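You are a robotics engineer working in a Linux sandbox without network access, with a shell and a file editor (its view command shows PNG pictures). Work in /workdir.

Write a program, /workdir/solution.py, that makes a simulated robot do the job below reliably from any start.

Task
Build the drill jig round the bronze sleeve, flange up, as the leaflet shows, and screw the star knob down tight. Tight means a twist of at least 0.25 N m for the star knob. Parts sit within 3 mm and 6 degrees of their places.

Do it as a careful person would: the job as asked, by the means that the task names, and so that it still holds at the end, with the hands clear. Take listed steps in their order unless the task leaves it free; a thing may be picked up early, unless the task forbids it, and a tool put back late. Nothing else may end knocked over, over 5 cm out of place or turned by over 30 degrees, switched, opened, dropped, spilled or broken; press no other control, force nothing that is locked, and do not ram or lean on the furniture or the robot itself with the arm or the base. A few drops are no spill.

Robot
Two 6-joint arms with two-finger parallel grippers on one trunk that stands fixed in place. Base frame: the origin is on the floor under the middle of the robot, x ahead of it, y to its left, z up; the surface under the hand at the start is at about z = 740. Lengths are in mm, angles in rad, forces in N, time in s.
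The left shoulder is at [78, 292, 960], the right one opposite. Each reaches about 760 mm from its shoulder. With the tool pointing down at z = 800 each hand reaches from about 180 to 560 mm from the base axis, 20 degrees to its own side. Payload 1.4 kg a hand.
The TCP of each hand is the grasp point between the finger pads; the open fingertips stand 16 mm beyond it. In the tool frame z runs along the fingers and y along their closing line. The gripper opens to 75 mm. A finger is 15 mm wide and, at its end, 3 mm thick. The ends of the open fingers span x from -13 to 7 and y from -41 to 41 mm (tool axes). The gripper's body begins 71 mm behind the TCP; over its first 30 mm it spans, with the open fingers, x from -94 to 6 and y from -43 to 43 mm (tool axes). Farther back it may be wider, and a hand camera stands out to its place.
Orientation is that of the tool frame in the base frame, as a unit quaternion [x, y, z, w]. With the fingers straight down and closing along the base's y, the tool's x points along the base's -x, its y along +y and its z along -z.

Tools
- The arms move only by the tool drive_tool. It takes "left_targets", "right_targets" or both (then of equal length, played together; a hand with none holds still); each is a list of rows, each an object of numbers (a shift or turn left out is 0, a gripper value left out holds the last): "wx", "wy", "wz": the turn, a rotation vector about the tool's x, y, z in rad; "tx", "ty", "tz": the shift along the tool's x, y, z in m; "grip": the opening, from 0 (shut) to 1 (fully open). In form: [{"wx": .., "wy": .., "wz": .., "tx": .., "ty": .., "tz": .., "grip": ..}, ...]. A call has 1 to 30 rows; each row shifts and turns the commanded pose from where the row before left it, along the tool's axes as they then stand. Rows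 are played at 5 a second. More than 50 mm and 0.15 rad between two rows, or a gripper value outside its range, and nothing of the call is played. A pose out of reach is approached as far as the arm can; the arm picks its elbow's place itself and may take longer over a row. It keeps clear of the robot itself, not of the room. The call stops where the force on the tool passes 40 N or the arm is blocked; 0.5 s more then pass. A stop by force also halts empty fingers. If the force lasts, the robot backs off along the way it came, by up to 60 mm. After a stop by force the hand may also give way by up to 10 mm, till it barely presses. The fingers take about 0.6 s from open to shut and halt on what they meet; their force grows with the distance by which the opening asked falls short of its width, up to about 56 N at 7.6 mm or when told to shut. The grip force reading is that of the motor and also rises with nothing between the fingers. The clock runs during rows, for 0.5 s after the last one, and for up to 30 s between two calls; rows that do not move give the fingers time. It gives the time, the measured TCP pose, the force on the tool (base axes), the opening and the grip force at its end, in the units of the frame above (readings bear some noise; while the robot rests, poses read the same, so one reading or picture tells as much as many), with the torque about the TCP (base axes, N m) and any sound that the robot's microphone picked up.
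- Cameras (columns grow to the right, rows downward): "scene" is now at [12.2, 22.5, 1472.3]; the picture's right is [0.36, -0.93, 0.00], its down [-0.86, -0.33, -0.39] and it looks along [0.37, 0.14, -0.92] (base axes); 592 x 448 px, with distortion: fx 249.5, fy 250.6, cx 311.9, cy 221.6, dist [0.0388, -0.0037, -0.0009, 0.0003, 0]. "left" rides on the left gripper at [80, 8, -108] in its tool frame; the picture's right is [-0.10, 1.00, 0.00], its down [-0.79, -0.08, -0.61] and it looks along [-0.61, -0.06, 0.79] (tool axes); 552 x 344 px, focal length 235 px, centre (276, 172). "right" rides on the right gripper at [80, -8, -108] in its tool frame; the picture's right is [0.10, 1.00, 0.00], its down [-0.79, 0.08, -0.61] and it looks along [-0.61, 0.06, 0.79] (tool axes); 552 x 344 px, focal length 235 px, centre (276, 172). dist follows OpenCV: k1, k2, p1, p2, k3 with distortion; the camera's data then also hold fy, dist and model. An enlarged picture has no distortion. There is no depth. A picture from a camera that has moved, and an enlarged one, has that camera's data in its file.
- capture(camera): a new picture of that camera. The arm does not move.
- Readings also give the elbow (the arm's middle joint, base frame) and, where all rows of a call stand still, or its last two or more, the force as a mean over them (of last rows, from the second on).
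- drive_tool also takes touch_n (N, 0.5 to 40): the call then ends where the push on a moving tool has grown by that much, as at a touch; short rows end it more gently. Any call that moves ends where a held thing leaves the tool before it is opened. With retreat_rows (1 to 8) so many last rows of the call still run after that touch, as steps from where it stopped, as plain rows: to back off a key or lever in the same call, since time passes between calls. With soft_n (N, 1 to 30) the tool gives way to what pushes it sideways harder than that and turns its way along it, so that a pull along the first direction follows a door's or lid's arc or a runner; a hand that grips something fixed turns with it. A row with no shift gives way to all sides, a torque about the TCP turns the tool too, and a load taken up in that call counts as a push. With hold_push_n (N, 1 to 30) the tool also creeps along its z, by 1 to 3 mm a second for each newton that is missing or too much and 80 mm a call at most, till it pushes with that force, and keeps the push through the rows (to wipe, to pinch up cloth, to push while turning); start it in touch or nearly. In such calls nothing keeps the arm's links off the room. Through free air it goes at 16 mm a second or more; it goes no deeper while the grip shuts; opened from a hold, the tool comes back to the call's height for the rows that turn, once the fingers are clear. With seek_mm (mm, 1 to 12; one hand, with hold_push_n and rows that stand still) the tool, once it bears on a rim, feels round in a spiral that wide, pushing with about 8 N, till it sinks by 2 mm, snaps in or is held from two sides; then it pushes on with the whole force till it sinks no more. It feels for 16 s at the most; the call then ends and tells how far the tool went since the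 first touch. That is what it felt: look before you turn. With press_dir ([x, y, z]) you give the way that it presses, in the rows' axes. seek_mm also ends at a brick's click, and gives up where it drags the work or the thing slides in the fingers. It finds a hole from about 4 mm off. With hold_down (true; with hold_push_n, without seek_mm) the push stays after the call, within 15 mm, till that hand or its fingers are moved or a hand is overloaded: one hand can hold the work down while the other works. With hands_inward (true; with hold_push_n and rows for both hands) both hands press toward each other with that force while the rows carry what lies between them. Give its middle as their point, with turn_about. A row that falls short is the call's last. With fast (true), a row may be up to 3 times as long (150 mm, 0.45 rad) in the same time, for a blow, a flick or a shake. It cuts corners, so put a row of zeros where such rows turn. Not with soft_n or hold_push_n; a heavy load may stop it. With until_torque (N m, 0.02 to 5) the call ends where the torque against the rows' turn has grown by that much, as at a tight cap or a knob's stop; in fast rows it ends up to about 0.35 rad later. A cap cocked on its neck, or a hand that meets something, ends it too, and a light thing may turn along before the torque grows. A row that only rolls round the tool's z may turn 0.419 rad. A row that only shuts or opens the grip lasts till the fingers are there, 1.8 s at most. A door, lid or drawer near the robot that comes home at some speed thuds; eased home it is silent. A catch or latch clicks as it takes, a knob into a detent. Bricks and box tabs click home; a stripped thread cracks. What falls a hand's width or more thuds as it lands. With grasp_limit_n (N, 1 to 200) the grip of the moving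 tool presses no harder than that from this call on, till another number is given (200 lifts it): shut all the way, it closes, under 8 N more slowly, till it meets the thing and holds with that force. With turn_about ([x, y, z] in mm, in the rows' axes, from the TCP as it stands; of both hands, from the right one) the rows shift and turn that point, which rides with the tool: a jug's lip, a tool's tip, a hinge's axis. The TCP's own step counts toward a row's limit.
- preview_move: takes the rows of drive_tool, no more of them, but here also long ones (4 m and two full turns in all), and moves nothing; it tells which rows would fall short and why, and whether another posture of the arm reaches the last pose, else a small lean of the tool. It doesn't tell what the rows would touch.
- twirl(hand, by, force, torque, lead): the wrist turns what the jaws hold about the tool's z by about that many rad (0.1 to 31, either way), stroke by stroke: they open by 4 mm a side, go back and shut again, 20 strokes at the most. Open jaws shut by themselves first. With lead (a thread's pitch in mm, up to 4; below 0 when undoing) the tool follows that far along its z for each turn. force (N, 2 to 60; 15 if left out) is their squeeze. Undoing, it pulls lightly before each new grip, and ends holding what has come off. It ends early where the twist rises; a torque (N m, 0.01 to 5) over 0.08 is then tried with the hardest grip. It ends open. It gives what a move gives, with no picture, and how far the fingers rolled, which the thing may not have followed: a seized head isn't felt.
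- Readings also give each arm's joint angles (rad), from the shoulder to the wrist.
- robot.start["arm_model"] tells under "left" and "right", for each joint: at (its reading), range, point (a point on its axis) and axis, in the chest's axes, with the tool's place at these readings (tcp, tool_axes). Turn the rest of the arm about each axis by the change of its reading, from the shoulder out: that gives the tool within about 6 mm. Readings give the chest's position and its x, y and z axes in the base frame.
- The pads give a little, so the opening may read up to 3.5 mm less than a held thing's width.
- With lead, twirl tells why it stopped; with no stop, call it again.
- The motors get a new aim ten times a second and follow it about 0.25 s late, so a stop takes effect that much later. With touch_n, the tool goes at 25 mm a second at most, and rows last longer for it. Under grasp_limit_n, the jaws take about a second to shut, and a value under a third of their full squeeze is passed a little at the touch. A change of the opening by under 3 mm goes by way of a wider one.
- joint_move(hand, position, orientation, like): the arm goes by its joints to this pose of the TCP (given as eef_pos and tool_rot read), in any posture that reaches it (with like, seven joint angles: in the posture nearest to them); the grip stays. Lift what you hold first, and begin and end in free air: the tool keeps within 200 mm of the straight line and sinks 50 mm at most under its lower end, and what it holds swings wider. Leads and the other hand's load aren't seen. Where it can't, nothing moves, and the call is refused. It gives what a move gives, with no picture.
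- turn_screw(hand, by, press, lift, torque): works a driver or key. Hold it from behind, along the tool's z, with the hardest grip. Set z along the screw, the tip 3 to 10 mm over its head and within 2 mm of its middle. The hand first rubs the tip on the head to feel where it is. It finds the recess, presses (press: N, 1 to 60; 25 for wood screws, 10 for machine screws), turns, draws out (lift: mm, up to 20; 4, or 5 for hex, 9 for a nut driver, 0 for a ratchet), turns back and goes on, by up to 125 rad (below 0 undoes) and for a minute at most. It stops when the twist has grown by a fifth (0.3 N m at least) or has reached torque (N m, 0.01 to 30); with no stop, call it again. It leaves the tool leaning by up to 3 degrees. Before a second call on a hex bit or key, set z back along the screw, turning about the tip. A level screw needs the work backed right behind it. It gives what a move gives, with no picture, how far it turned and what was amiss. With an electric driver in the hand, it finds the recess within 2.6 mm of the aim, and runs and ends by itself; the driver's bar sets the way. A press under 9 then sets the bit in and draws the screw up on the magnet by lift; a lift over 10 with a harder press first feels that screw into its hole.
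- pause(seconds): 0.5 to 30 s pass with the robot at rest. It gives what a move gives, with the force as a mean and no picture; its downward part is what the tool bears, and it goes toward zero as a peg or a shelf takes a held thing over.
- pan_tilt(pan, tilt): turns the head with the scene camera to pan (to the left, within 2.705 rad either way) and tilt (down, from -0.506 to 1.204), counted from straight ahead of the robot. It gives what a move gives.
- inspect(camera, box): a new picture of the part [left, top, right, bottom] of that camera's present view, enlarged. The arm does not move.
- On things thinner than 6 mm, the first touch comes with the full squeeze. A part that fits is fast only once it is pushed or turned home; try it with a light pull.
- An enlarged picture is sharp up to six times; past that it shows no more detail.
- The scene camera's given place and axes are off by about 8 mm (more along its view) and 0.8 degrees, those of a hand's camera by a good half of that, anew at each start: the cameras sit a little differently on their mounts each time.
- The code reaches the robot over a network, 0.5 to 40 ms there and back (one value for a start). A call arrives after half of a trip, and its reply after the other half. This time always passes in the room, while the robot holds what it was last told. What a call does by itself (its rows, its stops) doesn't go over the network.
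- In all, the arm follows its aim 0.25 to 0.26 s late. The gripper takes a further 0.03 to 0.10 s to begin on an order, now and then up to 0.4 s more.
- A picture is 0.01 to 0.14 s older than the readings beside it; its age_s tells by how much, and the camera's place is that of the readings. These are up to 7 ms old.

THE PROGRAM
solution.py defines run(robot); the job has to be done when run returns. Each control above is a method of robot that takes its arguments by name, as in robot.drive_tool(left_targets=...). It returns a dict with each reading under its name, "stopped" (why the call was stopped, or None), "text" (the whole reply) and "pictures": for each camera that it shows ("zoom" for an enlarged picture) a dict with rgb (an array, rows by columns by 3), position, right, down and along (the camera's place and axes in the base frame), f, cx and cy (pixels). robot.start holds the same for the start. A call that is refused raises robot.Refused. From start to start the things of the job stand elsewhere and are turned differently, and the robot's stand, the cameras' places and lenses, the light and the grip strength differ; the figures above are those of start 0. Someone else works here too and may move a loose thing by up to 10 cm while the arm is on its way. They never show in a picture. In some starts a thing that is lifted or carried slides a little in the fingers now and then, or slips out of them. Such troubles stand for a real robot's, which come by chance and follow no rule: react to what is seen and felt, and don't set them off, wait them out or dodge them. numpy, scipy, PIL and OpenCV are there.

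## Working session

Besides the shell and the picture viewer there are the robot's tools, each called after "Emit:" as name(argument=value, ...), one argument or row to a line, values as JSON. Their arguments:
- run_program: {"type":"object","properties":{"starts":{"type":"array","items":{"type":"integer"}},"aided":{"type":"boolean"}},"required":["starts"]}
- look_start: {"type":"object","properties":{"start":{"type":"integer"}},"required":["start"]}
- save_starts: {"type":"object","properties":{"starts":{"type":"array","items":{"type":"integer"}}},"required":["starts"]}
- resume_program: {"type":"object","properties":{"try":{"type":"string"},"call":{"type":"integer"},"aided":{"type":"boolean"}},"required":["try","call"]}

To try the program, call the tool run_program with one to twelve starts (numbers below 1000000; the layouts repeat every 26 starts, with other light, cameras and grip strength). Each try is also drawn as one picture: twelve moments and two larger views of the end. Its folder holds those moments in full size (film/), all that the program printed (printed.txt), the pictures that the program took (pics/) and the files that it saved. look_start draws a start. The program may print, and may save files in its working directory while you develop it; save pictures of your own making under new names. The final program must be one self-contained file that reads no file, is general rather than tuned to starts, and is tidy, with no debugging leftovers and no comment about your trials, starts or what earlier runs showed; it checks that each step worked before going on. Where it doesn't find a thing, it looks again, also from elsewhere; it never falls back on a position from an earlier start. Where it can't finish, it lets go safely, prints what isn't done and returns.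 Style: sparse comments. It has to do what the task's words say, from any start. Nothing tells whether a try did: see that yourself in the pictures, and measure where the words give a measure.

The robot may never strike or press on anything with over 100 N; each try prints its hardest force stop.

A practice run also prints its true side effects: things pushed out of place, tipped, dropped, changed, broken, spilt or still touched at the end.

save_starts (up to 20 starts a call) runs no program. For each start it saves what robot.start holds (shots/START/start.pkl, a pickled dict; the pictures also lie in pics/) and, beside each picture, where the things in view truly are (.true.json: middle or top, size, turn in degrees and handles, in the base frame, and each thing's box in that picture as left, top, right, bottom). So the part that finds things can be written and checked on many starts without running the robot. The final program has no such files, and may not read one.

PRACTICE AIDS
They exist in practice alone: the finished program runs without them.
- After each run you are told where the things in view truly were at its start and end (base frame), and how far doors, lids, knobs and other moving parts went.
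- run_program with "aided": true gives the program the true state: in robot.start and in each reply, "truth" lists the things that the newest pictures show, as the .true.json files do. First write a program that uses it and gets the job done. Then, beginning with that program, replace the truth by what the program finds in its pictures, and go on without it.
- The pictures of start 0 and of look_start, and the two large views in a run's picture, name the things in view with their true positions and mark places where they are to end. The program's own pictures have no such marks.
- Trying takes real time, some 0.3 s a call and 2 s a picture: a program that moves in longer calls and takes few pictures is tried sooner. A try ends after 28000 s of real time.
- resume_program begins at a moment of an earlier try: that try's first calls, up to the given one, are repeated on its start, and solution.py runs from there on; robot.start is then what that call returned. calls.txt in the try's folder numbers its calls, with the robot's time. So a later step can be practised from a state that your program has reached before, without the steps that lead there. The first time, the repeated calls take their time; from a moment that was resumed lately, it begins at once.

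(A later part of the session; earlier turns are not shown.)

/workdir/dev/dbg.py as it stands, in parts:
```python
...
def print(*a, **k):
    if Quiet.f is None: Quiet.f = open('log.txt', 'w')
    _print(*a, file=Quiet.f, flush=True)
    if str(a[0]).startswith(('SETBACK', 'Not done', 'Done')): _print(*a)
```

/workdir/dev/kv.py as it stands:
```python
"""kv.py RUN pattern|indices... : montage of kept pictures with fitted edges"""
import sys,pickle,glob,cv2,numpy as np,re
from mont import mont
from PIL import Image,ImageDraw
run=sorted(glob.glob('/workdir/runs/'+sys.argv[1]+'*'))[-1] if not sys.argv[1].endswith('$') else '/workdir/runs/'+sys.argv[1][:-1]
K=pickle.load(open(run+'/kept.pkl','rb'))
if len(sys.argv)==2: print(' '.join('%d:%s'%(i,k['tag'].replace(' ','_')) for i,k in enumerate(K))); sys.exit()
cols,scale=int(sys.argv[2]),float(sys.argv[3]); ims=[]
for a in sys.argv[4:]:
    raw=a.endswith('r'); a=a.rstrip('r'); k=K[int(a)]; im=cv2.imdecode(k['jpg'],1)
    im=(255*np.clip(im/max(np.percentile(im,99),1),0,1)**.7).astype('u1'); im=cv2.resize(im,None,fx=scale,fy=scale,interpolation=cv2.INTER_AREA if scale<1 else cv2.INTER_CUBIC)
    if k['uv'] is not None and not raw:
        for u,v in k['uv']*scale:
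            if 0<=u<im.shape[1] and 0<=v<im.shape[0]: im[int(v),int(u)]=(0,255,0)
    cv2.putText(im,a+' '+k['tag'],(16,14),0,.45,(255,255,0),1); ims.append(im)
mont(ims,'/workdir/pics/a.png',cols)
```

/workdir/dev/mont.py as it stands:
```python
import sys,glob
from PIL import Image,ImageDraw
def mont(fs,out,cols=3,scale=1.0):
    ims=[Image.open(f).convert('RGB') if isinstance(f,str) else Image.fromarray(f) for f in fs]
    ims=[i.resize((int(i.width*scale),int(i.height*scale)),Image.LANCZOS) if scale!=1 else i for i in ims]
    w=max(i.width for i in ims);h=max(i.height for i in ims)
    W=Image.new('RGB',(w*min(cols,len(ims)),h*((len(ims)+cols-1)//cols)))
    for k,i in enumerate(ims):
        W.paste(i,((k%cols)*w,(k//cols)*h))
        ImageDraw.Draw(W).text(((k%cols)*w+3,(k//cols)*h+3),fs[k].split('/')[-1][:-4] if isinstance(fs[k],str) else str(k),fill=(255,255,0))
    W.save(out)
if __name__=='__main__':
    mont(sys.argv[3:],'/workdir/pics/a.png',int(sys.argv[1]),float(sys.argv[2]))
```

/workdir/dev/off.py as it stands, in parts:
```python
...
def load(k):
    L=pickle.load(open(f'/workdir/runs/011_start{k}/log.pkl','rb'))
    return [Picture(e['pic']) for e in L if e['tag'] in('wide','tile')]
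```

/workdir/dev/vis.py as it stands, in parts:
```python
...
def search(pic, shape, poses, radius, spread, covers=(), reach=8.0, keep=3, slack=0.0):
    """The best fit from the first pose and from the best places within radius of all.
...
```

```bash
cd /workdir; head -30 runs/027_start27/log.txt | cut -c1-400
```

```text
STOCK [('plate', 539, 69), ('knob', 446, -57), ('bush', 315, -112), ('bush', 556, -73)] missing ['base', 'holder', 'ring', 'sleeve', 'pillar', 'pillar', 'collar']
STOCK [('plate', 539, 69), ('knob', 446, -57), ('bush', 315, -112), ('bush', 556, -73)] missing ['base', 'holder', 'ring', 'sleeve', 'pillar', 'pillar', 'collar']
TRUTH [('base', 337, 122, 814, -179, 0), ('ring', 448, 223, 746, 97, 0), ('sleeve', 461, 396, 771, -18, 0), ('pillar', 500, -147, 796, -90, 0), ('bush', 309, -113, 752, 124, 0), ('pillar', 500, -203, 796, -90, 0), ('bush', 551, -77, 752, -136, 0), ('plate', 535, 64, 746, -81, 0), ('collar', 354, 11, 753, 117, 0), ('knob', 441, -60, 753, 171, 0)]
STOCK [('plate', 539, 69), ('knob', 446, -57), ('bush', 315, -112), ('bush', 556, -73)] missing ['base', 'holder', 'ring', 'sleeve', 'pillar', 'pillar', 'collar']
TRUTH [('base', 337, 122, 814, -179, 0), ('ring', 448, 223, 746, 97, 0), ('sleeve', 461, 396, 771, -18, 0), ('pillar', 500, -147, 796, -90, 0), ('bush', 309, -113, 752, 124, 0), ('pillar', 500, -203, 796, -90, 0), ('bush', 551, -77, 752, -136, 0), ('plate', 535, 64, 746, -81, 0), ('collar', 354, 11, 753, 117, 0), ('knob', 441, -60, 753, 171, 0)]
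STOCK [('plate', 539, 69), ('knob', 446, -57), ('bush', 315, -112), ('bush', 556, -73)] missing ['base', 'holder', 'ring', 'sleeve', 'pillar', 'pillar', 'collar']
TRUTH [('base', 337, 122, 814, -179, 0), ('ring', 448, 223, 746, 97, 0), ('sleeve', 461, 396, 771, -18, 0), ('pillar', 500, -147, 796, -90, 0), ('bush', 309, -113, 752, 124, 0), ('pillar', 500, -203, 796, -90, 0), ('bush', 551, -77, 752, -136, 0), ('plate', 535, 64, 746, -81, 0), ('collar', 354, 11, 753, 117, 0), ('knob', 441, -60, 753, 171, 0)]
STOCK [('plate', 539, 69), ('knob', 446, -57), ('bush', 315, -112), ('bush', 556, -73)] missing ['base', 'holder', 'ring', 'sleeve', 'pillar', 'pillar', 'collar']
TRUTH [('base', 337, 122, 814, -179, 0), ('ring', 448, 223, 746, 97, 0), ('sleeve', 461, 396, 771, -18, 0), ('pillar', 500, -147, 796, -90, 0), ('bush', 309, -113, 752, 124, 0), ('pillar', 500, -203, 796, -90, 0), ('bush', 551, -77, 752, -136, 0), ('plate', 535, 64, 746, -81, 0), ('collar', 354, 11, 753, 117, 0), ('knob', 441, -60, 753, 171, 0), ('holder', 500, -231, 750, -90, 0)]
STOCK [('plate', 539, 69), ('knob', 446, -57), ('bush', 315, -112), ('bush', 556, -73)] missing ['base', 'holder', 'ring', 'sleeve', 'pillar', 'pillar', 'collar']
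TRUTH [('base', 337, 122, 814, -179, 0), ('ring', 448, 223, 746, 97, 0), ('sleeve', 461, 396, 771, -18, 0), ('pillar', 500, -147, 796, -90, 0), ('bush', 309, -113, 752, 124, 0), ('pillar', 500, -203, 796, -90, 0), ('bush', 551, -77, 752, -136, 0), ('plate', 535, 64, 746, -81, 0), ('collar', 354, 11, 753, 117, 0), ('knob', 441, -60, 753, 171, 0)]
STOCK [('plate', 539, 69), ('knob', 446, -57), ('bush', 315, -112), ('bush', 556, -73)] missing ['base', 'holder', 'ring', 'sleeve', 'pillar', 'pillar', 'collar']
TRUTH [('base', 337, 122, 814, -179, 0), ('ring', 448, 223, 746, 97, 0), ('sleeve', 461, 396, 771, -18, 0), ('pillar', 500, -147, 796, -90, 0), ('bush', 309, -113, 752, 124, 0), ('pillar', 500, -203, 796, -90, 0), ('bush', 551, -77, 752, -136, 0), ('plate', 535, 64, 746, -81, 0), ('collar', 354, 11, 753, 117, 0), ('knob', 441, -60, 753, 171, 0)]
STOCK [('plate', 539, 69), ('knob', 446, -57), ('bush', 315, -112), ('bush', 556, -73)] missing ['base', 'holder', 'ring', 'sleeve', 'pillar', 'pillar', 'collar']
TRUTH [('base', 337, 122, 814, -179, 0), ('ring', 448, 223, 746, 97, 0), ('sleeve', 461, 396, 771, -18, 0), ('pillar', 500, -147, 796, -90, 0), ('bush', 309, -113, 752, 124, 0), ('pillar', 500, -203, 796, -90, 0), ('bush', 551, -77, 752, -136, 0), ('plate', 535, 64, 746, -81, 0), ('collar', 354, 11, 753, 117, 0), ('knob', 441, -60, 753, 171, 0)]
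STOCK [('plate', 539, 69), ('knob', 446, -57), ('bush', 315, -112), ('bush', 556, -73)] missing ['base', 'holder', 'ring', 'sleeve', 'pillar', 'pillar', 'collar']
TRUTH [('base', 337, 122, 814, -179, 0), ('ring', 448, 223, 746, 97, 0), ('sleeve', 461, 396, 771, -18, 0), ('pillar', 500, -147, 796, -90, 0), ('bush', 309, -113, 752, 124, 0), ('pillar', 500, -203, 796, -90, 0), ('bush', 551, -77, 752, -136, 0), ('plate', 535, 64, 746, -81, 0), ('collar', 354, 11, 753, 117, 0), ('knob', 441, -60, 753, 171, 0)]
STOCK [('plate', 539, 69), ('knob', 446, -57), ('bush', 315, -112), ('bush', 556, -73)] missing ['base', 'holder', 'ring', 'sleeve', 'pillar', 'pillar', 'collar']
TRUTH [('base', 337, 122, 814, -179, 0), ('ring', 448, 223, 746, 97, 0), ('sleeve', 461, 396, 771, -18, 0), ('pillar', 500, -147, 796, -90, 0), ('bush', 309, -113, 752, 124, 0), ('pillar', 500, -203, 796, -90, 0), ('bush', 551, -77, 752, -136, 0), ('plate', 535, 64, 746, -81, 0), ('collar', 354, 11, 753, 117, 0), ('knob', 441, -60, 753, 171, 0), ('holder', 500, -231, 750, -90, 0)]
STOCK [('plate', 539, 69), ('knob', 446, -57), ('bush', 315, -112), ('bush', 556, -73)] missing ['base', 'holder', 'ring', 'sleeve', 'pillar', 'pillar', 'collar']
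TRUTH [('base', 337, 122, 814, -179, 0), ('ring', 448, 223, 746, 97, 0), ('sleeve', 461, 396, 771, -18, 0), ('pillar', 500, -147, 796, -90, 0), ('bush', 309, -113, 752, 124, 0), ('pillar', 500, -203, 796, -90, 0), ('bush', 551, -77, 752, -136, 0), ('plate', 535, 64, 746, -81, 0), ('collar', 354, 11, 753, 117, 0), ('knob', 441, -60, 753, 171, 0), ('holder', 500, -231, 750, -90, 0)]
STOCK [('plate', 539, 69), ('knob', 446, -57), ('bush', 315, -112), ('bush', 556, -73)] missing ['base', 'holder', 'ring', 'sleeve', 'pillar', 'pillar', 'collar']
TRUTH [('base', 337, 122, 814, -179, 0), ('ring', 448, 223, 746, 97, 0), ('sleeve', 461, 396, 771, -18, 0), ('pillar', 500, -147, 796, -90, 0), ('bush', 309, -113, 752, 124, 0), ('pillar', 500, -203, 796, -90, 0), ('bush', 551, -77, 752, -136, 0), ('plate', 535, 64, 746, -81, 0), ('collar', 354, 11, 753, 117, 0), ('knob', 441, -60, 753, 171, 0), ('holder', 500, -231, 750, -90, 0)]
STOCK [('plate', 539, 69), ('knob', 446, -57), ('bush', 315, -112), ('bush', 556, -73)] missing ['base', 'holder', 'ring', 'sleeve', 'pillar', 'pillar', 'collar']
TRUTH [('base', 337, 122, 814, -179, 0), ('ring', 448, 223, 746, 97, 0), ('sleeve', 461, 396, 771, -18, 0), ('pillar', 500, -147, 796, -90, 0), ('bush', 309, -113, 752, 124, 0), ('pillar', 500, -203, 796, -90, 0), ('bush', 551, -77, 752, -136, 0), ('plate', 535, 64, 746, -81, 0), ('collar', 354, 11, 753, 117, 0), ('knob', 441, -60, 753, 171, 0), ('holder', 500, -231, 750, -90, 0)]
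STOCK [('plate', 539, 69), ('knob', 446, -57), ('bush', 315, -112), ('bush', 556, -73)] missing ['base', 'holder', 'ring', 'sleeve', 'pillar', 'pillar', 'collar']
TRUTH [('base', 337, 122, 814, -179, 0), ('ring', 448, 223, 746, 97, 0), ('sleeve', 461, 396, 771, -18, 0), ('pillar', 500, -147, 796, -90, 0), ('bush', 309, -113, 752, 124, 0), ('pillar', 500, -203, 796, -90, 0), ('bush', 551, -77, 752, -136, 0), ('plate', 535, 64, 746, -81, 0), ('collar', 354, 11, 753, 117, 0), ('knob', 441, -60, 753, 171, 0), ('holder', 500, -231, 750, -90, 0)]
SETBACK the base is nowhere to be seen 174.5
STOCK [('plate', 539, 69), ('knob', 446, -57), ('bush', 557, -73), ('bush', 314, -112)] missing ['base', 'holder', 'ring', 'sleeve', 'pillar', 'pillar', 'collar']
TRUTH [('base', 337, 122, 814, -179, 0), ('ring', 448, 223, 746, 97, 0), ('sleeve', 461, 396, 771, -18, 0), ('pillar', 500, -147, 796, -90, 0), ('bush', 309, -113, 752, 124, 0), ('pillar', 500, -203, 796, -90, 0), ('bush', 551, -77, 752, -136, 0), ('plate', 535, 64, 746, -81, 0), ('collar', 354, 11, 753, 117, 0), ('knob', 441, -60, 753, 171, 0)]
```

View /workdir/runs/027_start27/stock1.jpg

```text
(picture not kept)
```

```bash
cd /workdir && ls runs/027_start27/pics | head -12; cat runs/027_start27/pics/$(ls runs/027_start27/pics | grep json | sed -n 5p) | head -c 600; echo; grep -n "SETBACK" runs/027_start28/log.txt | head -3; awk '/SETBACK the pillar slipped/{f=1} f{print; n++} n>16{exit}' runs/027_start28/log.txt | cut -c1-330
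```

```text
000_left.json
000_left.png
000_right.json
000_right.png
000_scene.json
000_scene.png
005_scene.json
005_scene.png
006_zoom.json
006_zoom.png
007_zoom.json
007_zoom.png
{"position": [29.0, 7.4, 1484.0], "right": [0.0986, -0.9951, 0.0], "down": [-0.8373, -0.083, -0.5404], "along": [0.5377, 0.0533, -0.8414], "f": 246.2, "cx": 311.5, "cy": 222.2, "age_s": 0.085}
88:SETBACK the pillar slipped out 506.4
110:SETBACK there is no way to move the pillar 627.3
139:SETBACK the pillar is nowhere to be seen 748.4
SETBACK the pillar slipped out 506.4
STOCK [('leaflet', 612, 181), ('base', 359, -244), ('holder', 502, -240), ('plate', 550, 136), ('knob', 290, 6), ('pillar', 503, -213), ('pillar', 409, -278, 'LYING'), ('collar', 513, 69), ('bush', 557, -32), ('bush', 560, -211)] missing []
TRUTH [('base', 352, -245, 814, -114, 0), ('ring', 352, -245, 766, -76, 0), ('sleeve', 352, -245, 803, 72, 0), ('pillar', 426, -235, 751, -31, 90), ('bush', 550, -211, 752, 11, 0), ('pillar', 492, -213, 796, -89, 0), ('bush', 546, -34, 752, 100, 0), ('plate', 538, 131, 746, 110, 0), ('collar', 502, 65, 753, 95, 0), ('knob', 283,
  locate pillar 0.79 209 [ 481.31 -213.45  747.73] [-21.62  -0.51   3.16] 
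pillar right cost 0.3 [  0. -30.] False t 541.3
  locate pillar 0.67 351 [ 479.22 -215.48  747.96] [-2.09 -2.03  0.24] 
  locate pillar 0.71 325 [ 478.31 -214.99  747.86] [-0.91  0.49 -0.11] 
  at grasp [ 0.85 -0.06  1.04]
  width 19.6 52.5
  load 0.66 283 [0.84 0.38 0.03] [ 0.15 -0.38 -0.  ] 19.6
  load 0.75 282 [ 0.39 -0.07 -1.39] [-0.06 -0.18  0.  ] 19.6
  jig 0.70 676 [ 0.32 -3.38  0.71] [ 0.02 -0.31]
  part at [ 1.87  2.12 98.57] [ 0.06 -0.37 -0.3 ]
  load 0.65 260 [-0.35 -0.19  0.07] [-0.12  0.15 -0.  ] 19.6
  jig 0.65 703 [-1.59  0.66  0.86] [ 0.09 -0.33]
  part at [ 1.88 -1.75 25.82] [-0.23  0.02  0.02]
  jig 0.64 698 [ 0.31  0.19 -0.47] [-0.16 -0.41]
```

```bash
cd /workdir && awk '/^pillar/{f=1} f{print; n++} n>75{exit}' runs/027_start29/log.txt | cut -c1-260
```

```text
pillar left cost 1.2 [-13.  15.] False t 609.4
  locate pillar 0.68 515 [485.79 -14.54 750.59] [ 3.51 -2.87  1.33] 
  locate pillar 0.63 468 [486.68 -13.83 750.01] [ 0.89  0.71 -0.58] 
  at grasp [-1.   -0.49  0.54]
  width 19.7 58.4
  load 0.78 334 [-0.57  0.05 -0.55] [0.19 0.29 0.03] 19.7
  load 0.68 422 [29.09 -2.52  7.06] [ -1.51 -19.14  -0.63] 19.7
  jig 0.73 787 [-2.42 -0.85  2.97] [0.52 0.02]
  part at [ 30.45  -3.96 104.01] [ -1.53 -18.75  -0.73]
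  load 0.64 624 [-0.19  1.    6.74] [ 0.6  -0.27  0.17] 20.1
  jig 0.53 548 [ 1.13 -0.47 -1.33] [-0.5  -0.08]
  part at [ 47.29 -34.53  13.02] [-7.41 -9.32  1.29]
  jig 0.60 563 [-0.12  2.64 -1.59] [ 0.45 -0.49]
  part at [ 22.89 -33.84  14.11] [-7.5  -5.99  0.3 ]
  jig 0.54 546 [1.59 1.27 0.63] [ 0.13 -0.54]
  part at [ 34.02 -37.19   4.54] [-7.81 -7.25  0.51]
  pushed [ 28.38 -32.37 -17.39] [-9.5, 1.5, 13.4]
  seat push 2 [ 25.67 -31.65  -4.72]
  jig 0.57 465 [ 0.4  -1.99  1.66] [0.25 0.06]
  seen 0.25 111 [ -0.36   0.24 -35.49]
SETBACK the pillar is not seen in its place 735.3
STOP 742.8 stopped in row 27 (left hand): the force on the tool passed its limit at 40 N (the readings are from after the stop); the commanded pose is now the measured one []
STOCK [('leaflet', 647, 198), ('base', 363, 122), ('holder', 499, -97), ('plate', 379, 536), ('knob', 306, -25), ('pillar', 498, -69), ('pillar', 398, 119, 'LYING'), ('collar', 502, 240), ('bush', 425, 1), ('bush', 587, 116)] missing []
TRUTH [('base', 368, 113, 814, -174, 0), ('ring', 368, 113, 766, 32, 0), ('sleeve', 368, 113, 803, -156, 0), ('pillar', 440, 117, 770, -79, 90), ('bush', 594, 103, 752, -163, 0), ('pillar', 498, -81, 796, -86, 0), ('bush', 428, -10, 752, -56, 0), ('plate', 393
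  jig 0.00 0 [0. 0. 0.] [0. 0.]
SETBACK the base is not where it was 772.2
TRACE 782.5  order [-0.26  1.16  0.3   1.48  0.37 -0.52] read [-0.25  1.06  0.57  1.24  0.37 -0.51] [0.251, 1.061, 0.0, 0.571, 1.241, 1.206, 0.513]
STOCK [('leaflet', 647, 198), ('base', 363, 122), ('holder', 498, -97), ('plate', 379, 536), ('knob', 306, -25), ('pillar', 498, -69), ('pillar', 398, 119, 'LYING'), ('collar', 502, 240), ('bush', 425, 1), ('bush', 587, 116)] missing []
TRUTH [('base', 368, 113, 814, -174, 0), ('ring', 368, 113, 766, 32, 0), ('sleeve', 368, 113, 803, -156, 0), ('pillar', 440, 117, 770, -79, 90), ('bush', 594, 103, 752, -163, 0), ('pillar', 498, -81, 796, -86, 0), ('bush', 428, -10, 752, -56, 0), ('plate', 393
  jig 0.15 111 [39.81 21.26 -0.41] [-0.    0.01]
SETBACK the base is not where it was 811.9
TRACE 822.1  order [-0.26  1.16  0.3   1.48  0.37 -0.52] read [-0.25  1.06  0.56  1.25  0.36 -0.52] [0.253, 1.065, 0.0, 0.56, 1.25, 1.213, 0.515]
STOCK [('leaflet', 647, 198), ('base', 363, 122), ('holder', 498, -97), ('plate', 379, 536), ('knob', 306, -25), ('pillar', 498, -69), ('pillar', 398, 119, 'LYING'), ('collar', 502, 240), ('bush', 425, 1), ('bush', 588, 116)] missing []
TRUTH [('base', 368, 113, 814, -174, 0), ('ring', 368, 113, 766, 32, 0), ('sleeve', 368, 113, 803, -156, 0), ('pillar', 440, 117, 770, -79, 90), ('bush', 594, 103, 752, -163, 0), ('pillar', 498, -81, 796, -86, 0), ('bush', 428, -10, 752, -56, 0), ('plate', 393
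  jig 0.57 60 [26.83 -6.41  5.19] [ 0. -0.]
  seen 0.00 0 [-0.  0.  0.]
  other state 0.45 / 0.31 39 [ 0.54 -0.82  0.2 ]
  locate pillar 0.31 177 [469.17 -53.09 739.15] [-28.55  16.12  -5.38] 
SETBACK the pillar is not where it was 868.9
STOCK [('leaflet', 647, 198), ('base', 363, 122), ('holder', 498, -97), ('plate', 379, 536), ('knob', 306, -25), ('pillar', 498, -69), ('pillar', 398, 119, 'LYING'), ('collar', 502, 240), ('bush', 425, 1), ('bush', 587, 116)] missing []
TRUTH [('base', 368, 113, 814, -174, 0), ('ring', 368, 113, 766, 32, 0), ('sleeve', 368, 113, 803, -156, 0), ('pillar', 440, 117, 770, -79, 90), ('bush', 594, 103, 752, -163, 0), ('pillar', 498, -81, 796, -86, 0), ('bush', 428, -10, 752, -56, 0), ('plate', 393
  locate pillar 0.70 172 [491.11 -69.93 747.15] [-6.59 -0.71  2.62] 
pillar left cost 2.8 [ 28. -90.] False t 931.3
  locate pillar 0.66 244 [491.98 -69.51 748.85] [0.87 0.42 1.71] 
  locate pillar 0.68 245 [491.89 -69.55 748.97] [-0.1  -0.04  0.11] 
  at grasp [ 6.01 -4.91  3.15]
  locate pillar 0.69 246 [492.48 -69.08 749.25] [0.59 0.47 0.29] 
  at grasp [ 4.38 -4.57  0.75]
  locate pillar 0.70 245 [491.74 -70.13 749.19] [-0.74 -1.05 -0.06] 
  at grasp [ 8.79 -5.85  7.33]
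  width 19.6 57.8
  load 0.71 275 [ 1.57 -1.47  1.14] [-0.86 -0.58  0.24] 19.6
  load 0.69 272 [ 0.09  0.12 -0.35] [ 0.11  0.43 -0.02] 19.6
  jig 0.67 427 [-0.36  2.17  1.69] [0.36 0.11]
  part at [ 9.84 16.81 96.74] [ 2.93 -0.92  0.71]
  load 0.65 274 [-0.06  0.    0.35] [-0.03 -0.47  0.  ] 19.6
  jig 0.67 667 [-0.38 -1.   -0.3 ] [0.26 0.34]
  part at [ 8.7  19.09 28.48] [ 3.39 -1.9  -0.75]
  jig 0.68 674 [-0.49 -1.16 -0.11] [0.35 0.44]
  part at [ 9.02 18.32 28.6 ] [ 3.29 -1.7  -0.06]
  jig 0.69 677 [0.4  0.93 0.14] [0.26 0.35]
  part at [10.02 15.69 26.38] [ 2.86 -1.75 -0.02]
  pushed [10.71 20.44 -0.97] [1.4, -0.9, -0.6]
  load 0.64 255 [-0.16  0.1  -0.01] [ 0.08  0.08 -0.02] 19.6
  jig 0.66 642 [-0.39  1.   -0.95] [0.41 0.35]
  part at [11.83 20.7  20.17] [ 3.66 -1.85 -0.31]
  pushed [11.83 20.7   0.17] [1.4, -0.9, -0.6]
  pushed [10.51 20.43  0.03] [-3.1, -0.3, -1.1]
  load 0.64 276 [0.46 0.07 0.  ] [ 0.04 -0.31 -0.02] 19.6
  jig 0.68 681 [ 0.33 -1.36  0.84] [0.27 0.43]
  part at [ 8.08 14.91 25.98] [ 2.68 -1.81  0.22]
  jig 0.68 676 [ 0.31  0.53 -0.17] [0.26 0.39]
  part at [ 7.56 14.67 26.09] [ 2.68 -1.3   0.05]
  jig 0.67 675 [-0.69 -0.2   0.25] [0.36 0.35]
  part at [ 8.21 17.36 26.55] [ 3.08 -1.58  0.37]
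  pushed [ 9.2  17.67 -0.81] [-1.4, 0.3, 2.4]
```

```bash
cd /workdir && awk '$0 ~ /9[3-9][0-9]\.[0-9]/ {print}' runs/027_start29/calls.txt | head -20 | cut -c1-200; python3 - <<'EOF'
import pickle,numpy as np
np.set_printoptions(precision=2,suppress=True,linewidth=200)
D,S=pickle.load(open('/workdir/runs/027_start29/stat.pkl','rb'))
S=np.array(S); print(len(S)); print(S[60:90])
EOF
grep -n "calibrated\|^cal " runs/027_start29/log.txt | cut -c1-200; grep -c TRACE runs/027_start29/log.txt
```

```text
364 931.3 s drive_tool
365 931.3 s inspect
366 935.8 s drive_tool
367 939.4 s drive_tool
368 941.1 s drive_tool
369 942.8 s drive_tool
370 944.5 s drive_tool
371 946.3 s drive_tool
372 948.0 s drive_tool
373 949.7 s drive_tool
374 949.7 s inspect
375 953.3 s drive_tool
376 955.0 s drive_tool
377 956.7 s drive_tool
378 958.5 s drive_tool
379 960.2 s drive_tool
380 961.9 s drive_tool
381 963.6 s drive_tool
382 966.1 s drive_tool
383 967.8 s drive_tool
441
[[  6.     0.6   15.85  -4.74   1.41   0.05   1.87]
 [  6.     0.6   17.7   -6.26   2.14   0.06   1.87]
 [  6.     0.8   19.42  -7.67   3.45   0.06   1.88]
 [  6.     0.6   18.89  -5.62   1.79   0.06   1.88]
 [  6.     0.6   21.84  -7.79   5.21   0.07   1.87]
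 [  6.     0.6   21.72  -9.35   3.72   0.07   1.87]
 [  6.     0.8   20.06  -8.27   2.52   0.07   1.88]
 [  6.     0.6   20.76  -7.93   2.16   0.07   1.87]
 [  6.     0.6   22.7   -8.42   5.29   0.07   1.88]
 [  6.     0.6   23.35  -8.96   4.77   0.08   1.88]
 [  6.     0.8   22.55  -8.03   4.53   0.08   1.88]
 [  6.     3.     8.28  -6.35 -12.07   0.03   1.04]
 [  6.     0.6   14.02  -9.49   7.66   0.05   1.28]
 [  6.     0.6   13.31  -9.66   7.88   0.06   1.25]
 [  6.     0.6   11.62  -9.12   2.86   0.05   1.25]
 [  6.     0.8   10.42  -7.66   4.04   0.04   1.27]
 [  6.     0.6   10.06  -7.23   2.17   0.04   1.25]
 [  6.     0.6   11.57  -9.49   4.72   0.05   1.26]
 [  6.     0.6   13.7   -9.78   8.03   0.05   1.27]
 [  6.     0.8   10.06  -7.43   3.23   0.04   1.28]
 [  6.     2.     9.19  -4.54  -6.25   0.03   0.68]
 [  6.     1.5    7.15  -7.02  10.68   0.05   0.8 ]
 [  6.     0.9    7.27 -10.98  17.35   0.06   0.82]
 [  6.     2.    13.39  -6.43   8.7    0.07   0.67]
 [  6.     1.5    6.51  -6.53  11.06   0.04   0.83]
 [  6.     0.9   11.21  -8.48  18.44   0.06   0.85]
 [  6.     0.9   11.03 -19.32  26.02   0.11   0.91]
 [  6.     2.    13.32  -6.35   5.55   0.06   0.7 ]
 [  6.     1.5    7.14  -6.76  10.63   0.05   0.79]
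 [  6.     0.9   10.76  -8.4   17.54   0.06   0.81]]
4:cal left 0.78 worst 0.3 [ 0.37  0.21  0.35  2.81 -2.09  0.08] [423.29 112.16 740.98] [0.6  0.07]
5:cal left 0.77 worst 0.5 [ 0.11 -0.43  0.97  3.01 -2.65 -2.07] [421.24 116.85 741.17] [0.6  0.23]
6:cal left 0.80 worst 1.0 [ 0.13 -0.18  0.78  3.12 -2.58 -1.67] [421.69 115.59 741.  ] [0.63 0.05]
7:cal left 0.79 worst 1.5 [ 0.07 -0.27  0.83  3.22 -2.58 -1.96] [421.7  117.92 740.25] [0.46 0.11]
8:cal left 0.78 worst 1.7 [ 0.1  -0.3   0.78  3.28 -2.58 -1.93] [421.21 116.54 740.32] [ 0.51 -0.02]
9:cal left 0.79 worst 1.5 [ 0.05 -0.17  0.7   3.31 -2.62 -2.  ] [422.37 117.72 741.87] [0.67 0.21]
10:calibrated [ 0.69 -0.15  0.67  3.32 -2.62 -1.98]
23
```

View /workdir/runs/027_start29/film.png

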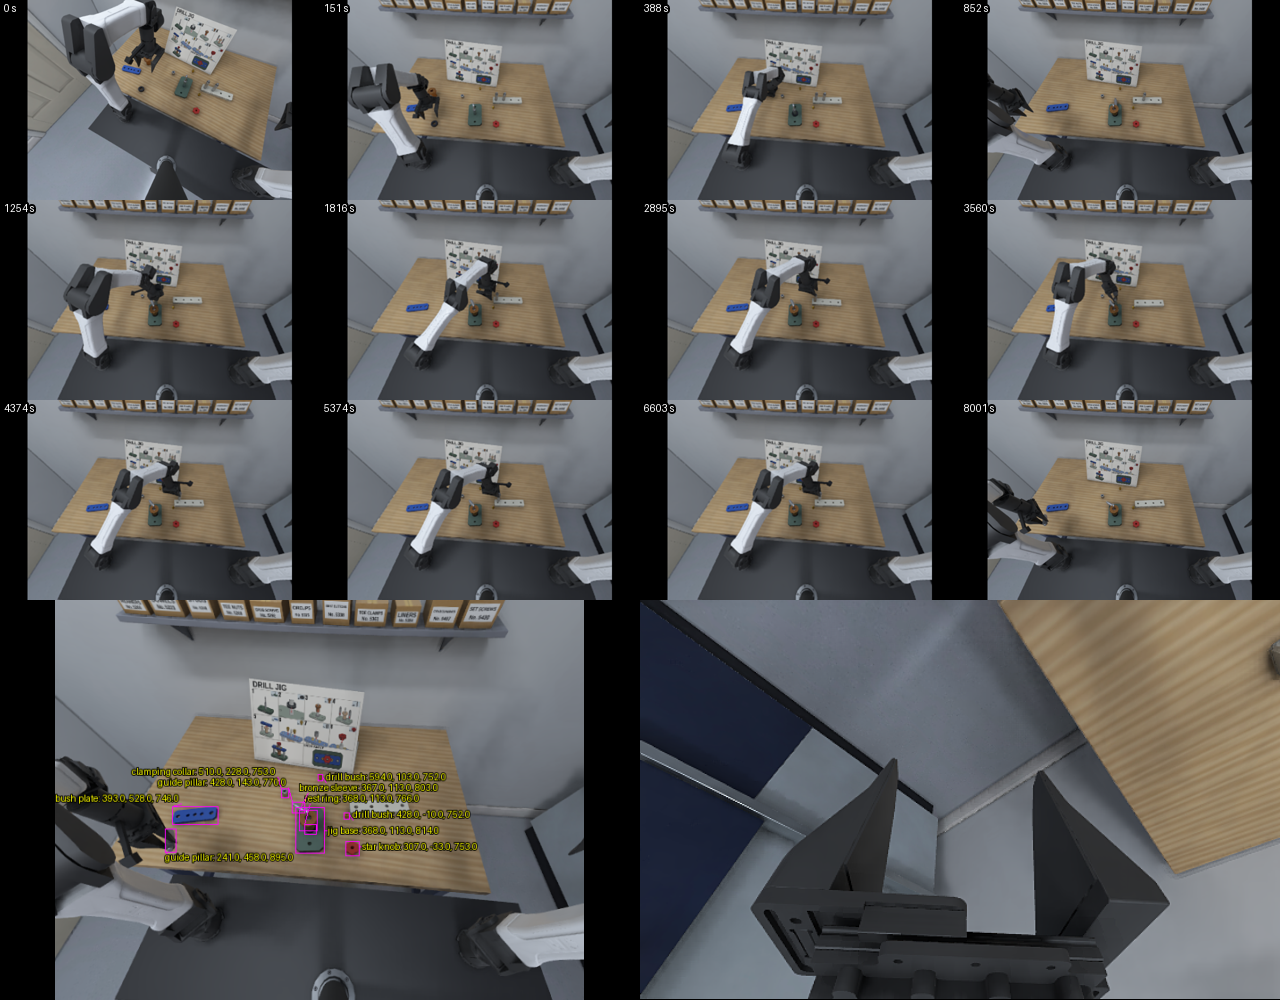

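```bash
cd /workdir && ls runs/027_start28/stock*.jpg | head -3; python3 - <<'EOF'
import cv2,numpy as np
ims=[cv2.imread('/workdir/runs/027_start28/stock%d.jpg'%k)[380:860,1050:1530] for k in (2,3)]+[cv2.imread('/workdir/runs/027_start29/stock3.jpg')[380:860,600:1080]]
cv2.imwrite('/workdir/pics/a.png',np.hstack(ims))
EOF
sed -n 108,116p runs/027_start28/log.txt | cut -c1-300
```

```text
runs/027_start28/stock1.jpg
runs/027_start28/stock10.jpg
runs/027_start28/stock100.jpg
  jig 0.64 593 [-0.13 -0.7  -0.1 ] [ 0.04 -0.39]
  seen 0.73 162 [ 0.19  0.03 -1.2 ]
SETBACK there is no way to move the pillar 627.3
STOCK [('leaflet', 612, 181), ('base', 359, -244), ('holder', 502, -240), ('plate', 550, 136), ('knob', 290, 6), ('collar', 513, 69), ('bush', 557, -32), ('bush', 560, -211)] missing ['pillar']
TRUTH [('base', 352, -245, 814, -114, 0), ('ring', 352, -245, 766, -76, 0), ('sleeve', 352, -245, 803, 72, 0), ('pillar', 426, -235, 751, -31, 90), ('bush', 550, -211, 752, 11, 0), ('pillar', 374, -194, 796, -68, 0), ('bush', 546, -34, 752, 100, 0), ('plate', 538, 131, 746, 110, 0), ('collar', 502, 
STOCK [('leaflet', 612, 181), ('base', 359, -244), ('holder', 502, -240), ('plate', 550, 136), ('knob', 290, 6), ('collar', 513, 69), ('bush', 557, -32), ('bush', 560, -211)] missing ['pillar']
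TRUTH [('base', 352, -245, 814, -114, 0), ('ring', 352, -245, 766, -76, 0), ('sleeve', 352, -245, 803, 72, 0), ('pillar', 426, -235, 751, -31, 90), ('bush', 550, -211, 752, 11, 0), ('pillar', 374, -194, 796, -68, 0), ('bush', 546, -34, 752, 100, 0), ('plate', 538, 131, 746, 110, 0), ('collar', 502, 
STOCK [('leaflet', 612, 181), ('base', 359, -244), ('holder', 502, -240), ('plate', 550, 136), ('knob', 290, 6), ('collar', 513, 69), ('bush', 557, -32), ('bush', 560, -211)] missing ['pillar']
TRUTH [('base', 352, -245, 814, -114, 0), ('ring', 352, -245, 766, -76, 0), ('sleeve', 352, -245, 803, 72, 0), ('pillar', 426, -235, 751, -31, 90), ('bush', 550, -211, 752, 11, 0), ('pillar', 374, -194, 796, -68, 0), ('bush', 546, -34, 752, 100, 0), ('plate', 538, 131, 746, 110, 0), ('collar', 502, 
```

View /workdir/pics/a.png

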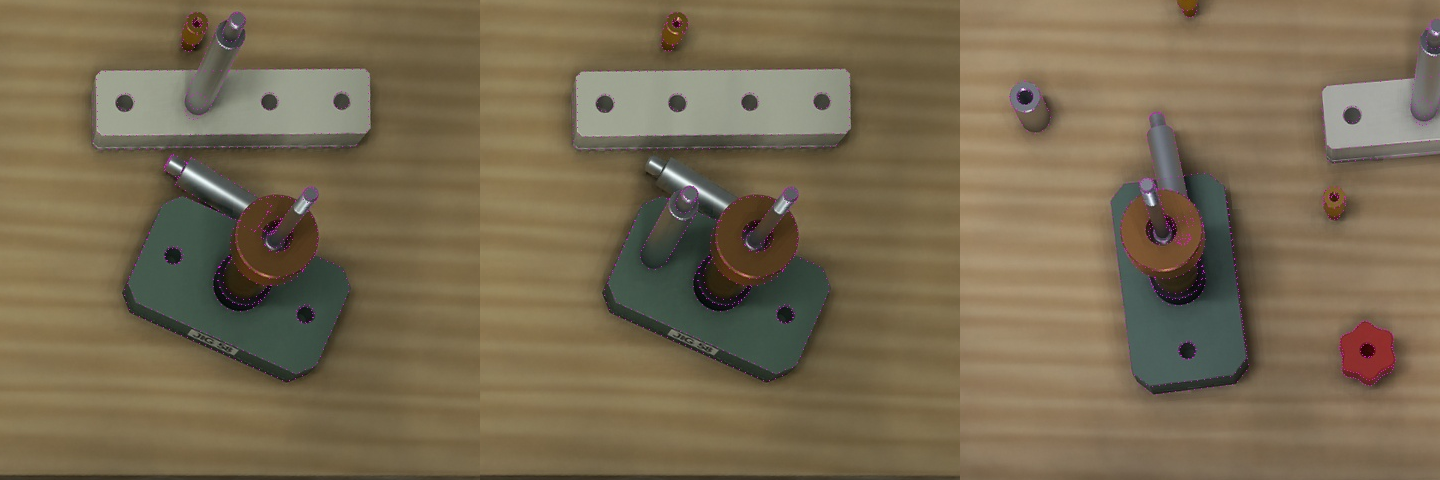

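```bash
cd /workdir && awk '/SETBACK the bush slipped/{f=1} f{print; n++} n>150{exit}' runs/027_start37/log.txt | cut -c1-200 | grep -v "^  jig\|^TRUTH" | head -130
```

```text
SETBACK the bush slipped out 1137.0
STOCK [('leaflet', 664, 176), ('base', 383, 162), ('holder', 619, 82), ('knob', 421, -25), ('collar', 477, 338), ('bush', 536, -16), ('bush', 336, 62, 'LYING')] missing []
  locate bush 0.76 187 [528.65 -15.57 741.11] [-7.8   0.69  1.28] 
bush left cost 2.8 [ 36. 180.] False t 1174.1
  locate bush 0.67 455 [528.6  -14.47 743.5 ] [-0.04  1.1   2.38] 
  locate bush 0.64 485 [529.21 -13.78 743.09] [ 0.61  0.68 -0.41] 
  at grasp [-0.04 -0.66  0.97]
  width 15.3 51.3
  load 0.68 358 [-0.83 -0.1   0.43] [ 0.08 -0.28 -0.02] 15.3
  load 0.68 357 [-0.99  0.06  0.7 ] [-0.22 -1.27  0.07] 15.3
  part at [  3.96  -0.02 154.16] [-0.06 -1.49 -0.1 ]
  load 0.65 364 [-0.81 -0.02  0.26] [-0.31  0.33  0.09] 15.3
  part at [ -0.37   0.3  110.68] [-0.33  0.33  0.04]
  pushed [ 2.03  0.85 -0.26] [-0.4, 1.0, 8.9]
  load 0.72 330 [ 1.   -0.02 -0.72] [ 0.32  1.14 -0.09] 15.3
  part at [  4.13   1.31 106.43] [ 0.74  0.15 -0.12]
  pushed [4.13 1.31 0.43] [-0.4, 1.0, 8.9]
  pushed [3.98 1.66 0.14] [-2.2, 1.5, 8.8]
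  load 0.69 361 [-0.11 -0.05  0.06] [-0.2  -0.05  0.05] 15.3
  part at [ -0.53  -1.25 108.97] [-0.5   0.43 -0.11]
  part at [ -0.51  -0.01 110.77] [-0.06  0.16 -0.08]
  pushed [ 1.08  0.27 -1.15] [-0.3, 0.9, 9.9]
  load 0.68 318 [-0.52  0.07  0.56] [-0.07 -1.32  0.01] 15.3
  part at [  1.89   0.61 106.92] [ 0.12 -2.43  0.1 ]
  pushed [1.89 0.61 0.92] [-0.3, 0.9, 9.9]
  pushed [3.21 1.48 1.08] [-2.2, 1.2, 10.0]
  load 0.70 361 [ 0.42 -0.08 -0.52] [ 0.03  1.37 -0.01] 15.3
  part at [ -0.51  -0.06 108.62] [0.24 1.69 0.32]
  part at [ -0.36  -1.34 110.18] [ 0.12 -0.1  -0.22]
  part at [ -0.35   1.03 109.76] [-0.02 -0.06  0.34]
  pushed [ 0.88  0.12 -1.46] [-0.9, 1.8, 10.0]
  load 0.70 317 [ 0.14  0.01 -0.04] [ 0.06 -0.04 -0.02] 15.3
  part at [  1.48   1.02 106.35] [ 0.21 -1.09  0.41]
  pushed [1.48 1.02 0.35] [-0.9, 1.8, 10.0]
  pushed [3.66 2.03 0.31] [-3.0, 1.3, 9.5]
  load 0.69 364 [-0.85  0.08  0.63] [-0.1  -1.08  0.03] 15.3
  part at [ -1.09  -0.46 110.13] [-0.07 -0.76 -0.07]
  part at [ -0.06   0.54 110.49] [-0.09  0.27 -0.09]
  pushed [ 1.49  0.12 -1.49] [-3.9, 2.1, 11.3]
  load 0.71 315 [ 0.78 -0.05 -0.61] [ 0.13  1.13 -0.03] 15.3
  part at [  3.44   1.06 106.32] [ 0.37 -0.07  0.14]
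  pushed [3.44 1.06 0.32] [-3.9, 2.1, 11.3]
  pushed [4.36 2.01 0.58] [-1.7, -0.2, 10.0]
SETBACK the bush does not go in 1419.2
  load 0.67 357 [-0.15  0.18  0.45] [ 0.38 -1.47 -0.11] 15.3
  down 12 10.398827055744391
  down 3 3.6569471727823384
  down -5 1.8864332993356356
  locate bush 0.76 408 [496.57 249.31 741.51] [ 1.43 -1.41 -1.12] 
STOCK [('leaflet', 656, 177), ('base', 383, 162), ('holder', 619, 82), ('knob', 421, -25), ('collar', 477, 338), ('bush', 506, 244), ('bush', 336, 62, 'LYING')] missing []
  locate bush 0.76 191 [497.44 247.58 739.35] [-8.63  3.85 -0.48] 
bush left cost 2.8 [ 28. 180.] False t 1484.4
  locate bush 0.71 451 [496.64 249.19 741.62] [-0.8   1.61  2.27] 
  locate bush 0.68 478 [496.26 249.13 741.63] [-0.38 -0.06  0.01] 
  at grasp [ 0.75 -0.6  -0.55]
  width 15.7 50.8
  load 0.70 350 [-0.26  0.04  0.34] [ 0.32 -0.6  -0.09] 15.7
  load 0.69 349 [ 0.22 -0.08 -0.14] [-0.15  0.09  0.04] 15.7
  part at [  3.1    2.15 149.39] [-0.08 -0.04 -0.17]
  load 0.72 353 [-0.92 -0.04  0.39] [-0.28  0.29  0.08] 15.7
  part at [ -0.32  -0.42 110.25] [-0.57  0.42  0.4 ]
  pushed [-2.09 -0.47 -9.54] [1.9, 0.2, 0.6]
  seat push 2 [-1.51  0.46 -0.24]
  seen 0.81 118 [ 0.14 -0.18 -0.13]
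fingers right 0.96 [-1.8  -2.92  0.94]
cal right 0.80 worst 0.3 [-0.31  0.22  1.4   3.79 -0.27  0.3 ] [362.28 168.31 740.29] [-0.07  0.18]
cal right 0.83 worst 1.0 [-0.1   0.52  0.87  4.38 -0.24  1.84] [361.73 164.83 740.72] [-0.17  0.28]
cal right 0.77 worst 1.7 [0.01 0.27 0.89 4.84 0.06 2.35] [362.01 163.17 739.47] [0.05 0.08]
cal right 0.80 worst 2.7 [-0.01  0.41  0.83  4.93 -0.13  1.97] [357.95 165.37 742.14] [-0.11  0.25]
cal right 0.81 worst 3.4 [ 0.01  0.44  0.7   5.07 -0.06  2.06] [360.33 162.39 740.14] [-0.03  0.  ]
cal right 0.78 worst 2.6 [-0.02  0.43  0.7   5.1  -0.06  1.78] [357.76 164.17 740.3 ] [0.15 0.16]
calibrated [-0.61  0.45  0.67  5.09 -0.06  1.78]
  other state 0.77 / 0.77 161 [ 0.71 -0.7  -0.02]
  locate bush 0.77 161 [313.6   60.63 747.38] [-14.11  -5.07  -0.76] [ 0.71 -0.7  -0.02]
bush right cost 9.0 [-38. 180.] (array([320.,   0.]), array([0., 0., 1.])) t 1623.5
  locate bush 0.00 0 [313.6   60.63 747.38] [0. 0. 0.] [ 0.71 -0.7  -0.02]
  locate bush 0.80 151 [313.25  60.96 747.97] [-0.36  0.33  0.59] [ 0.72 -0.7  -0.02]
bush right cost 9.1 [-38. 180.] (array([320.,   0.]), array([0., 0., 1.])) t 1665.1
  locate bush 0.00 0 [313.25  60.96 747.97] [0. 0. 0.] [ 0.72 -0.7  -0.02]
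  other state 0.78 / 0.79 172 [ 0.71 -0.7  -0.02]
  locate bush 0.79 172 [313.61  60.37 747.74] [ 0.36 -0.6  -0.23] [ 0.71 -0.7  -0.02]
bush right cost 9.0 [-38. 180.] (array([320.,   0.]), array([0., 0., 1.])) t 1683.7
  locate bush 0.00 0 [313.61  60.37 747.74] [0. 0. 0.] [ 0.71 -0.7  -0.02]
  other state 0.77 / 0.77 170 [ 0.72 -0.7  -0.02]
  locate bush 0.77 171 [313.36  60.61 747.8 ] [-0.25  0.24  0.06] [ 0.72 -0.7  -0.02]
bush right cost 9.0 [-38. 180.] (array([320.,   0.]), array([0., 0., 1.])) t 1725.2
  locate bush 0.00 0 [313.36  60.61 747.8 ] [0. 0. 0.] [ 0.72 -0.7  -0.02]
  other state 0.78 / 0.79 171 [ 0.71 -0.7  -0.02]
  locate bush 0.79 170 [313.28  60.45 747.83] [-0.08 -0.16  0.02] [ 0.71 -0.7  -0.02]
bush right cost 9.0 [-38. 180.] (array([320.,   0.]), array([0., 0., 1.])) t 1765.7
  locate bush 0.00 0 [313.28  60.45 747.83] [0. 0. 0.] [ 0.71 -0.7  -0.02]
  other state 0.80 / 0.80 171 [ 0.71 -0.7  -0.02]
  locate bush 0.80 171 [313.18  60.68 747.43] [-0.1   0.23 -0.39] [ 0.71 -0.7  -0.02]
bush right cost 9.1 [-38. 180.] (array([320.,   0.]), array([0., 0., 1.])) t 1806.0
  locate bush 0.00 0 [313.18  60.68 747.43] [0. 0. 0.] [ 0.71 -0.7  -0.02]
  other state 0.76 / 0.76 172 [ 0.71 -0.7  -0.02]
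  locate bush 0.76 172 [313.37  60.62 747.79] [ 0.19 -0.06  0.35] [ 0.71 -0.7  -0.02]
bush right cost 9.0 [-38. 180.] (array([320.,   0.]), array([0., 0., 1.])) t 1844.6
  locate bush 0.00 0 [313.37  60.62 747.79] [0. 0. 0.] [ 0.71 -0.7  -0.02]
  other state 0.76 / 0.76 172 [ 0.71 -0.7  -0.02]
  locate bush 0.76 172 [313.47  60.58 747.71] [ 0.1  -0.03 -0.08] [ 0.71 -0.7  -0.02]
bush right cost 9.0 [-38. 180.] (array([320.,   0.]), array([0., 0., 1.])) t 1879.0
  locate bush 0.00 0 [313.47  60.58 747.71] [0. 0. 0.] [ 0.71 -0.7  -0.02]
  other state 0.80 / 0.80 170 [ 0.71 -0.7  -0.02]
  locate bush 0.80 170 [313.68  60.13 748.06] [ 0.21 -0.45  0.35] [ 0.71 -0.7  -0.02]
bush right cost 8.9 [-38. 180.] (array([320.,   0.]), array([0., 0., 1.])) t 1916.1
  locate bush 0.00 0 [313.68  60.13 748.06] [0. 0. 0.] [ 0.71 -0.7  -0.02]
  other state 0.77 / 0.77 170 [ 0.71 -0.7  -0.02]
  locate bush 0.77 170 [313.44  60.41 747.79] [-0.24  0.28 -0.27] [ 0.71 -0.7  -0.02]
bush right cost 9.0 [-38. 180.] (array([320.,   0.]), array([0., 0., 1.])) t 1953.4
  locate bush 0.00 0 [313.44  60.41 747.79] [0. 0. 0.] [ 0.71 -0.7  -0.02]
  other state 0.77 / 0.78 172 [ 0.71 -0.7  -0.02]
  locate bush 0.78 172 [313.87  60.34 747.73] [ 0.43 -0.07 -0.05] [ 0.71 -0.7  -0.02]
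bush right cost 8.9 [-38. 180.] (array([320.,   0.]), array([0., 0., 1.])) t 1993.9
  locate bush 0.00 0 [313.87  60.34 747.73] [0. 0. 0.] [ 0.71 -0.7  -0.02]
  other state 0.77 / 0.77 171 [ 0.71 -0.7  -0.02]
  locate bush 0.77 171 [313.36  60.44 747.72] [-0.51  0.1  -0.02] [ 0.71 -0.7  -0.02]
bush right cost 9.0 [-38. 180.] (array([320.,   0.]), array([0., 0., 1.])) t 2030.3
  locate bush 0.00 0 [313.36  60.44 747.72] [0. 0. 0.] [ 0.71 -0.7  -0.02]
  other state 0.78 / 0.79 171 [ 0.71 -0.7  -0.02]
  locate bush 0.79 171 [313.6   60.56 747.84] [0.24 0.11 0.13] [ 0.71 -0.7  -0.02]
bush right cost 9.0 [-38. 180.] (array([320.,   0.]), array([0., 0., 1.])) t 2067.4
  locate bush 0.00 0 [313.6   60.56 747.84] [0. 0. 0.] [ 0.71 -0.7  -0.02]
  other state 0.77 / 0.77 169 [ 0.72 -0.7  -0.02]
  locate bush 0.77 171 [313.57  60.48 748.07] [-0.04 -0.08  0.23] [ 0.71 -0.7  -0.02]
bush right cost 9.0 [-38. 180.] (array([320.,   0.]), array([0., 0., 1.])) t 2106.7
  locate bush 0.96 19 [314.04  59.89 748.18] [ 0.48 -0.59  0.11] [ 0.72 -0.69 -0.02]
  other state 0.78 / 0.78 171 [ 0.71 -0.7  -0.02]
  locate bush 0.78 171 [313.59  60.39 747.67] [ 0.03 -0.09 -0.4 ] [ 0.71 -0.7  -0.02]
bush right cost 9.0 [-38. 180.] (array([320.,   0.]), array([0., 0., 1.])) t 2142.0
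```

```bash
cd /workdir/dev && python3 kv.py 027_start37 | tr ' ' '\n' | grep -n "locate_bush" | head -14 | tr '\n' ' '; cat > ins.py <<'EOF'
import re,glob,sys,collections
for f in sorted(glob.glob('/workdir/runs/02[6-9]_*/log.txt')+glob.glob('/workdir/runs/03*/log.txt')):
    cur=None; out=[]
    for l in open(f):
        m=re.match(r'(ring|sleeve|pillar|plate|bush|collar|knob) (left|right) cost (\S+) \[\s*(\S+)\s+(\S+?)\s*\] False',l)
        if m: cur=[m[1],m[2][0],m[4],[]]; out.append(cur)
        if l.startswith('  pushed') and cur: cur[3].append([float(v) for v in re.search(r'\[(.*?)\]',l)[1].split()])
    print(f.split('/')[-2],' '.join('%s(%s%s):%s'%(k,h,a,''.join('.' if p[2]<-4.5 else 'X' for p in P)) for k,h,a,P in out if any(p[2]>=-4.5 for p in P) or abs(float(a))>25))
EOF
echo; python3 ins.py
```

```text
101:100:locate_bush 102:101:locate_bush 103:102:locate_bush 104:103:locate_bush 106:105:locate_bush 107:106:locate_bush 108:107:locate_bush 133:132:locate_bush 134:133:locate_bush 135:134:locate_bush 136:135:locate_bush 150:149:locate_bush 151:150:locate_bush 152:151:locate_bush 
026_start1 pillar(r36.):. bush(r28.):.
026_start11 pillar(l28.):. pillar(l36.):. bush(l28.):.
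026_start4 pillar(r36.):. pillar(r28.):. collar(r28.):. knob(l0.):XXX.
026_start5 
026_start6 pillar(l36.):. pillar(l44.): pillar(l44.):.
026_start7 pillar(l50.):. bush(l36.):. bush(r44.):XXX.
026_start8 pillar(l36.):. plate(l28.): collar(l28.):.
026_start9 pillar(l36.):. pillar(r28.):. bush(r50.):. collar(r28.):.
027_start27 
027_start28 sleeve(r28.): sleeve(r28.):..
027_start29 pillar(l28.):XXXXXXXXXXXXXXXXX. pillar(l-13.):XXXXXXXXXXXXXXXXXXXXX.XXXXXXXXX.XXXXXXXXX.XXXXXXXXX.XXXXXXXXXXXXXXXXXXXXXXXXXXXXXXXXX.XXXXXXXXXXXXXXXXXXXXXXXXXXXXXXXXX.XXXXXXXXXXXXXXXXXXXXXXXXXXXXXXXXXXXXXXXXXXXXXXXXXXX.
027_start30 pillar(r44.): pillar(r28.):. pillar(r-48.):. bush(r36.):. collar(r28.):.
027_start31 pillar(l28.):. pillar(l28.):.
027_start32 pillar(l36.): pillar(l-48.):. pillar(l44.):.
027_start33 pillar(l50.): pillar(l-42.):. bush(l36.):XXXXXXXXX. bush(r44.):XXXXXXXXXXXX
027_start34 pillar(l36.): pillar(l44.):. pillar(l-42.):. plate(l28.): plate(l28.):.. collar(l28.): collar(l28.): collar(l28.):.
027_start35 pillar(l50.):. pillar(r28.):. plate(l28.): bush(r50.): bush(r50.):. collar(r28.):.
027_start36 pillar(l28.):. pillar(l36.):. bush(l36.): bush(r50.):.
027_start37 pillar(l28.): pillar(l36.):. pillar(l-42.):. bush(l36.): bush(l36.):XXXXXXXXXXXX bush(l28.):.
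027_start38 pillar(l36.):. pillar(r28.):. collar(l28.): collar(l28.):.
```

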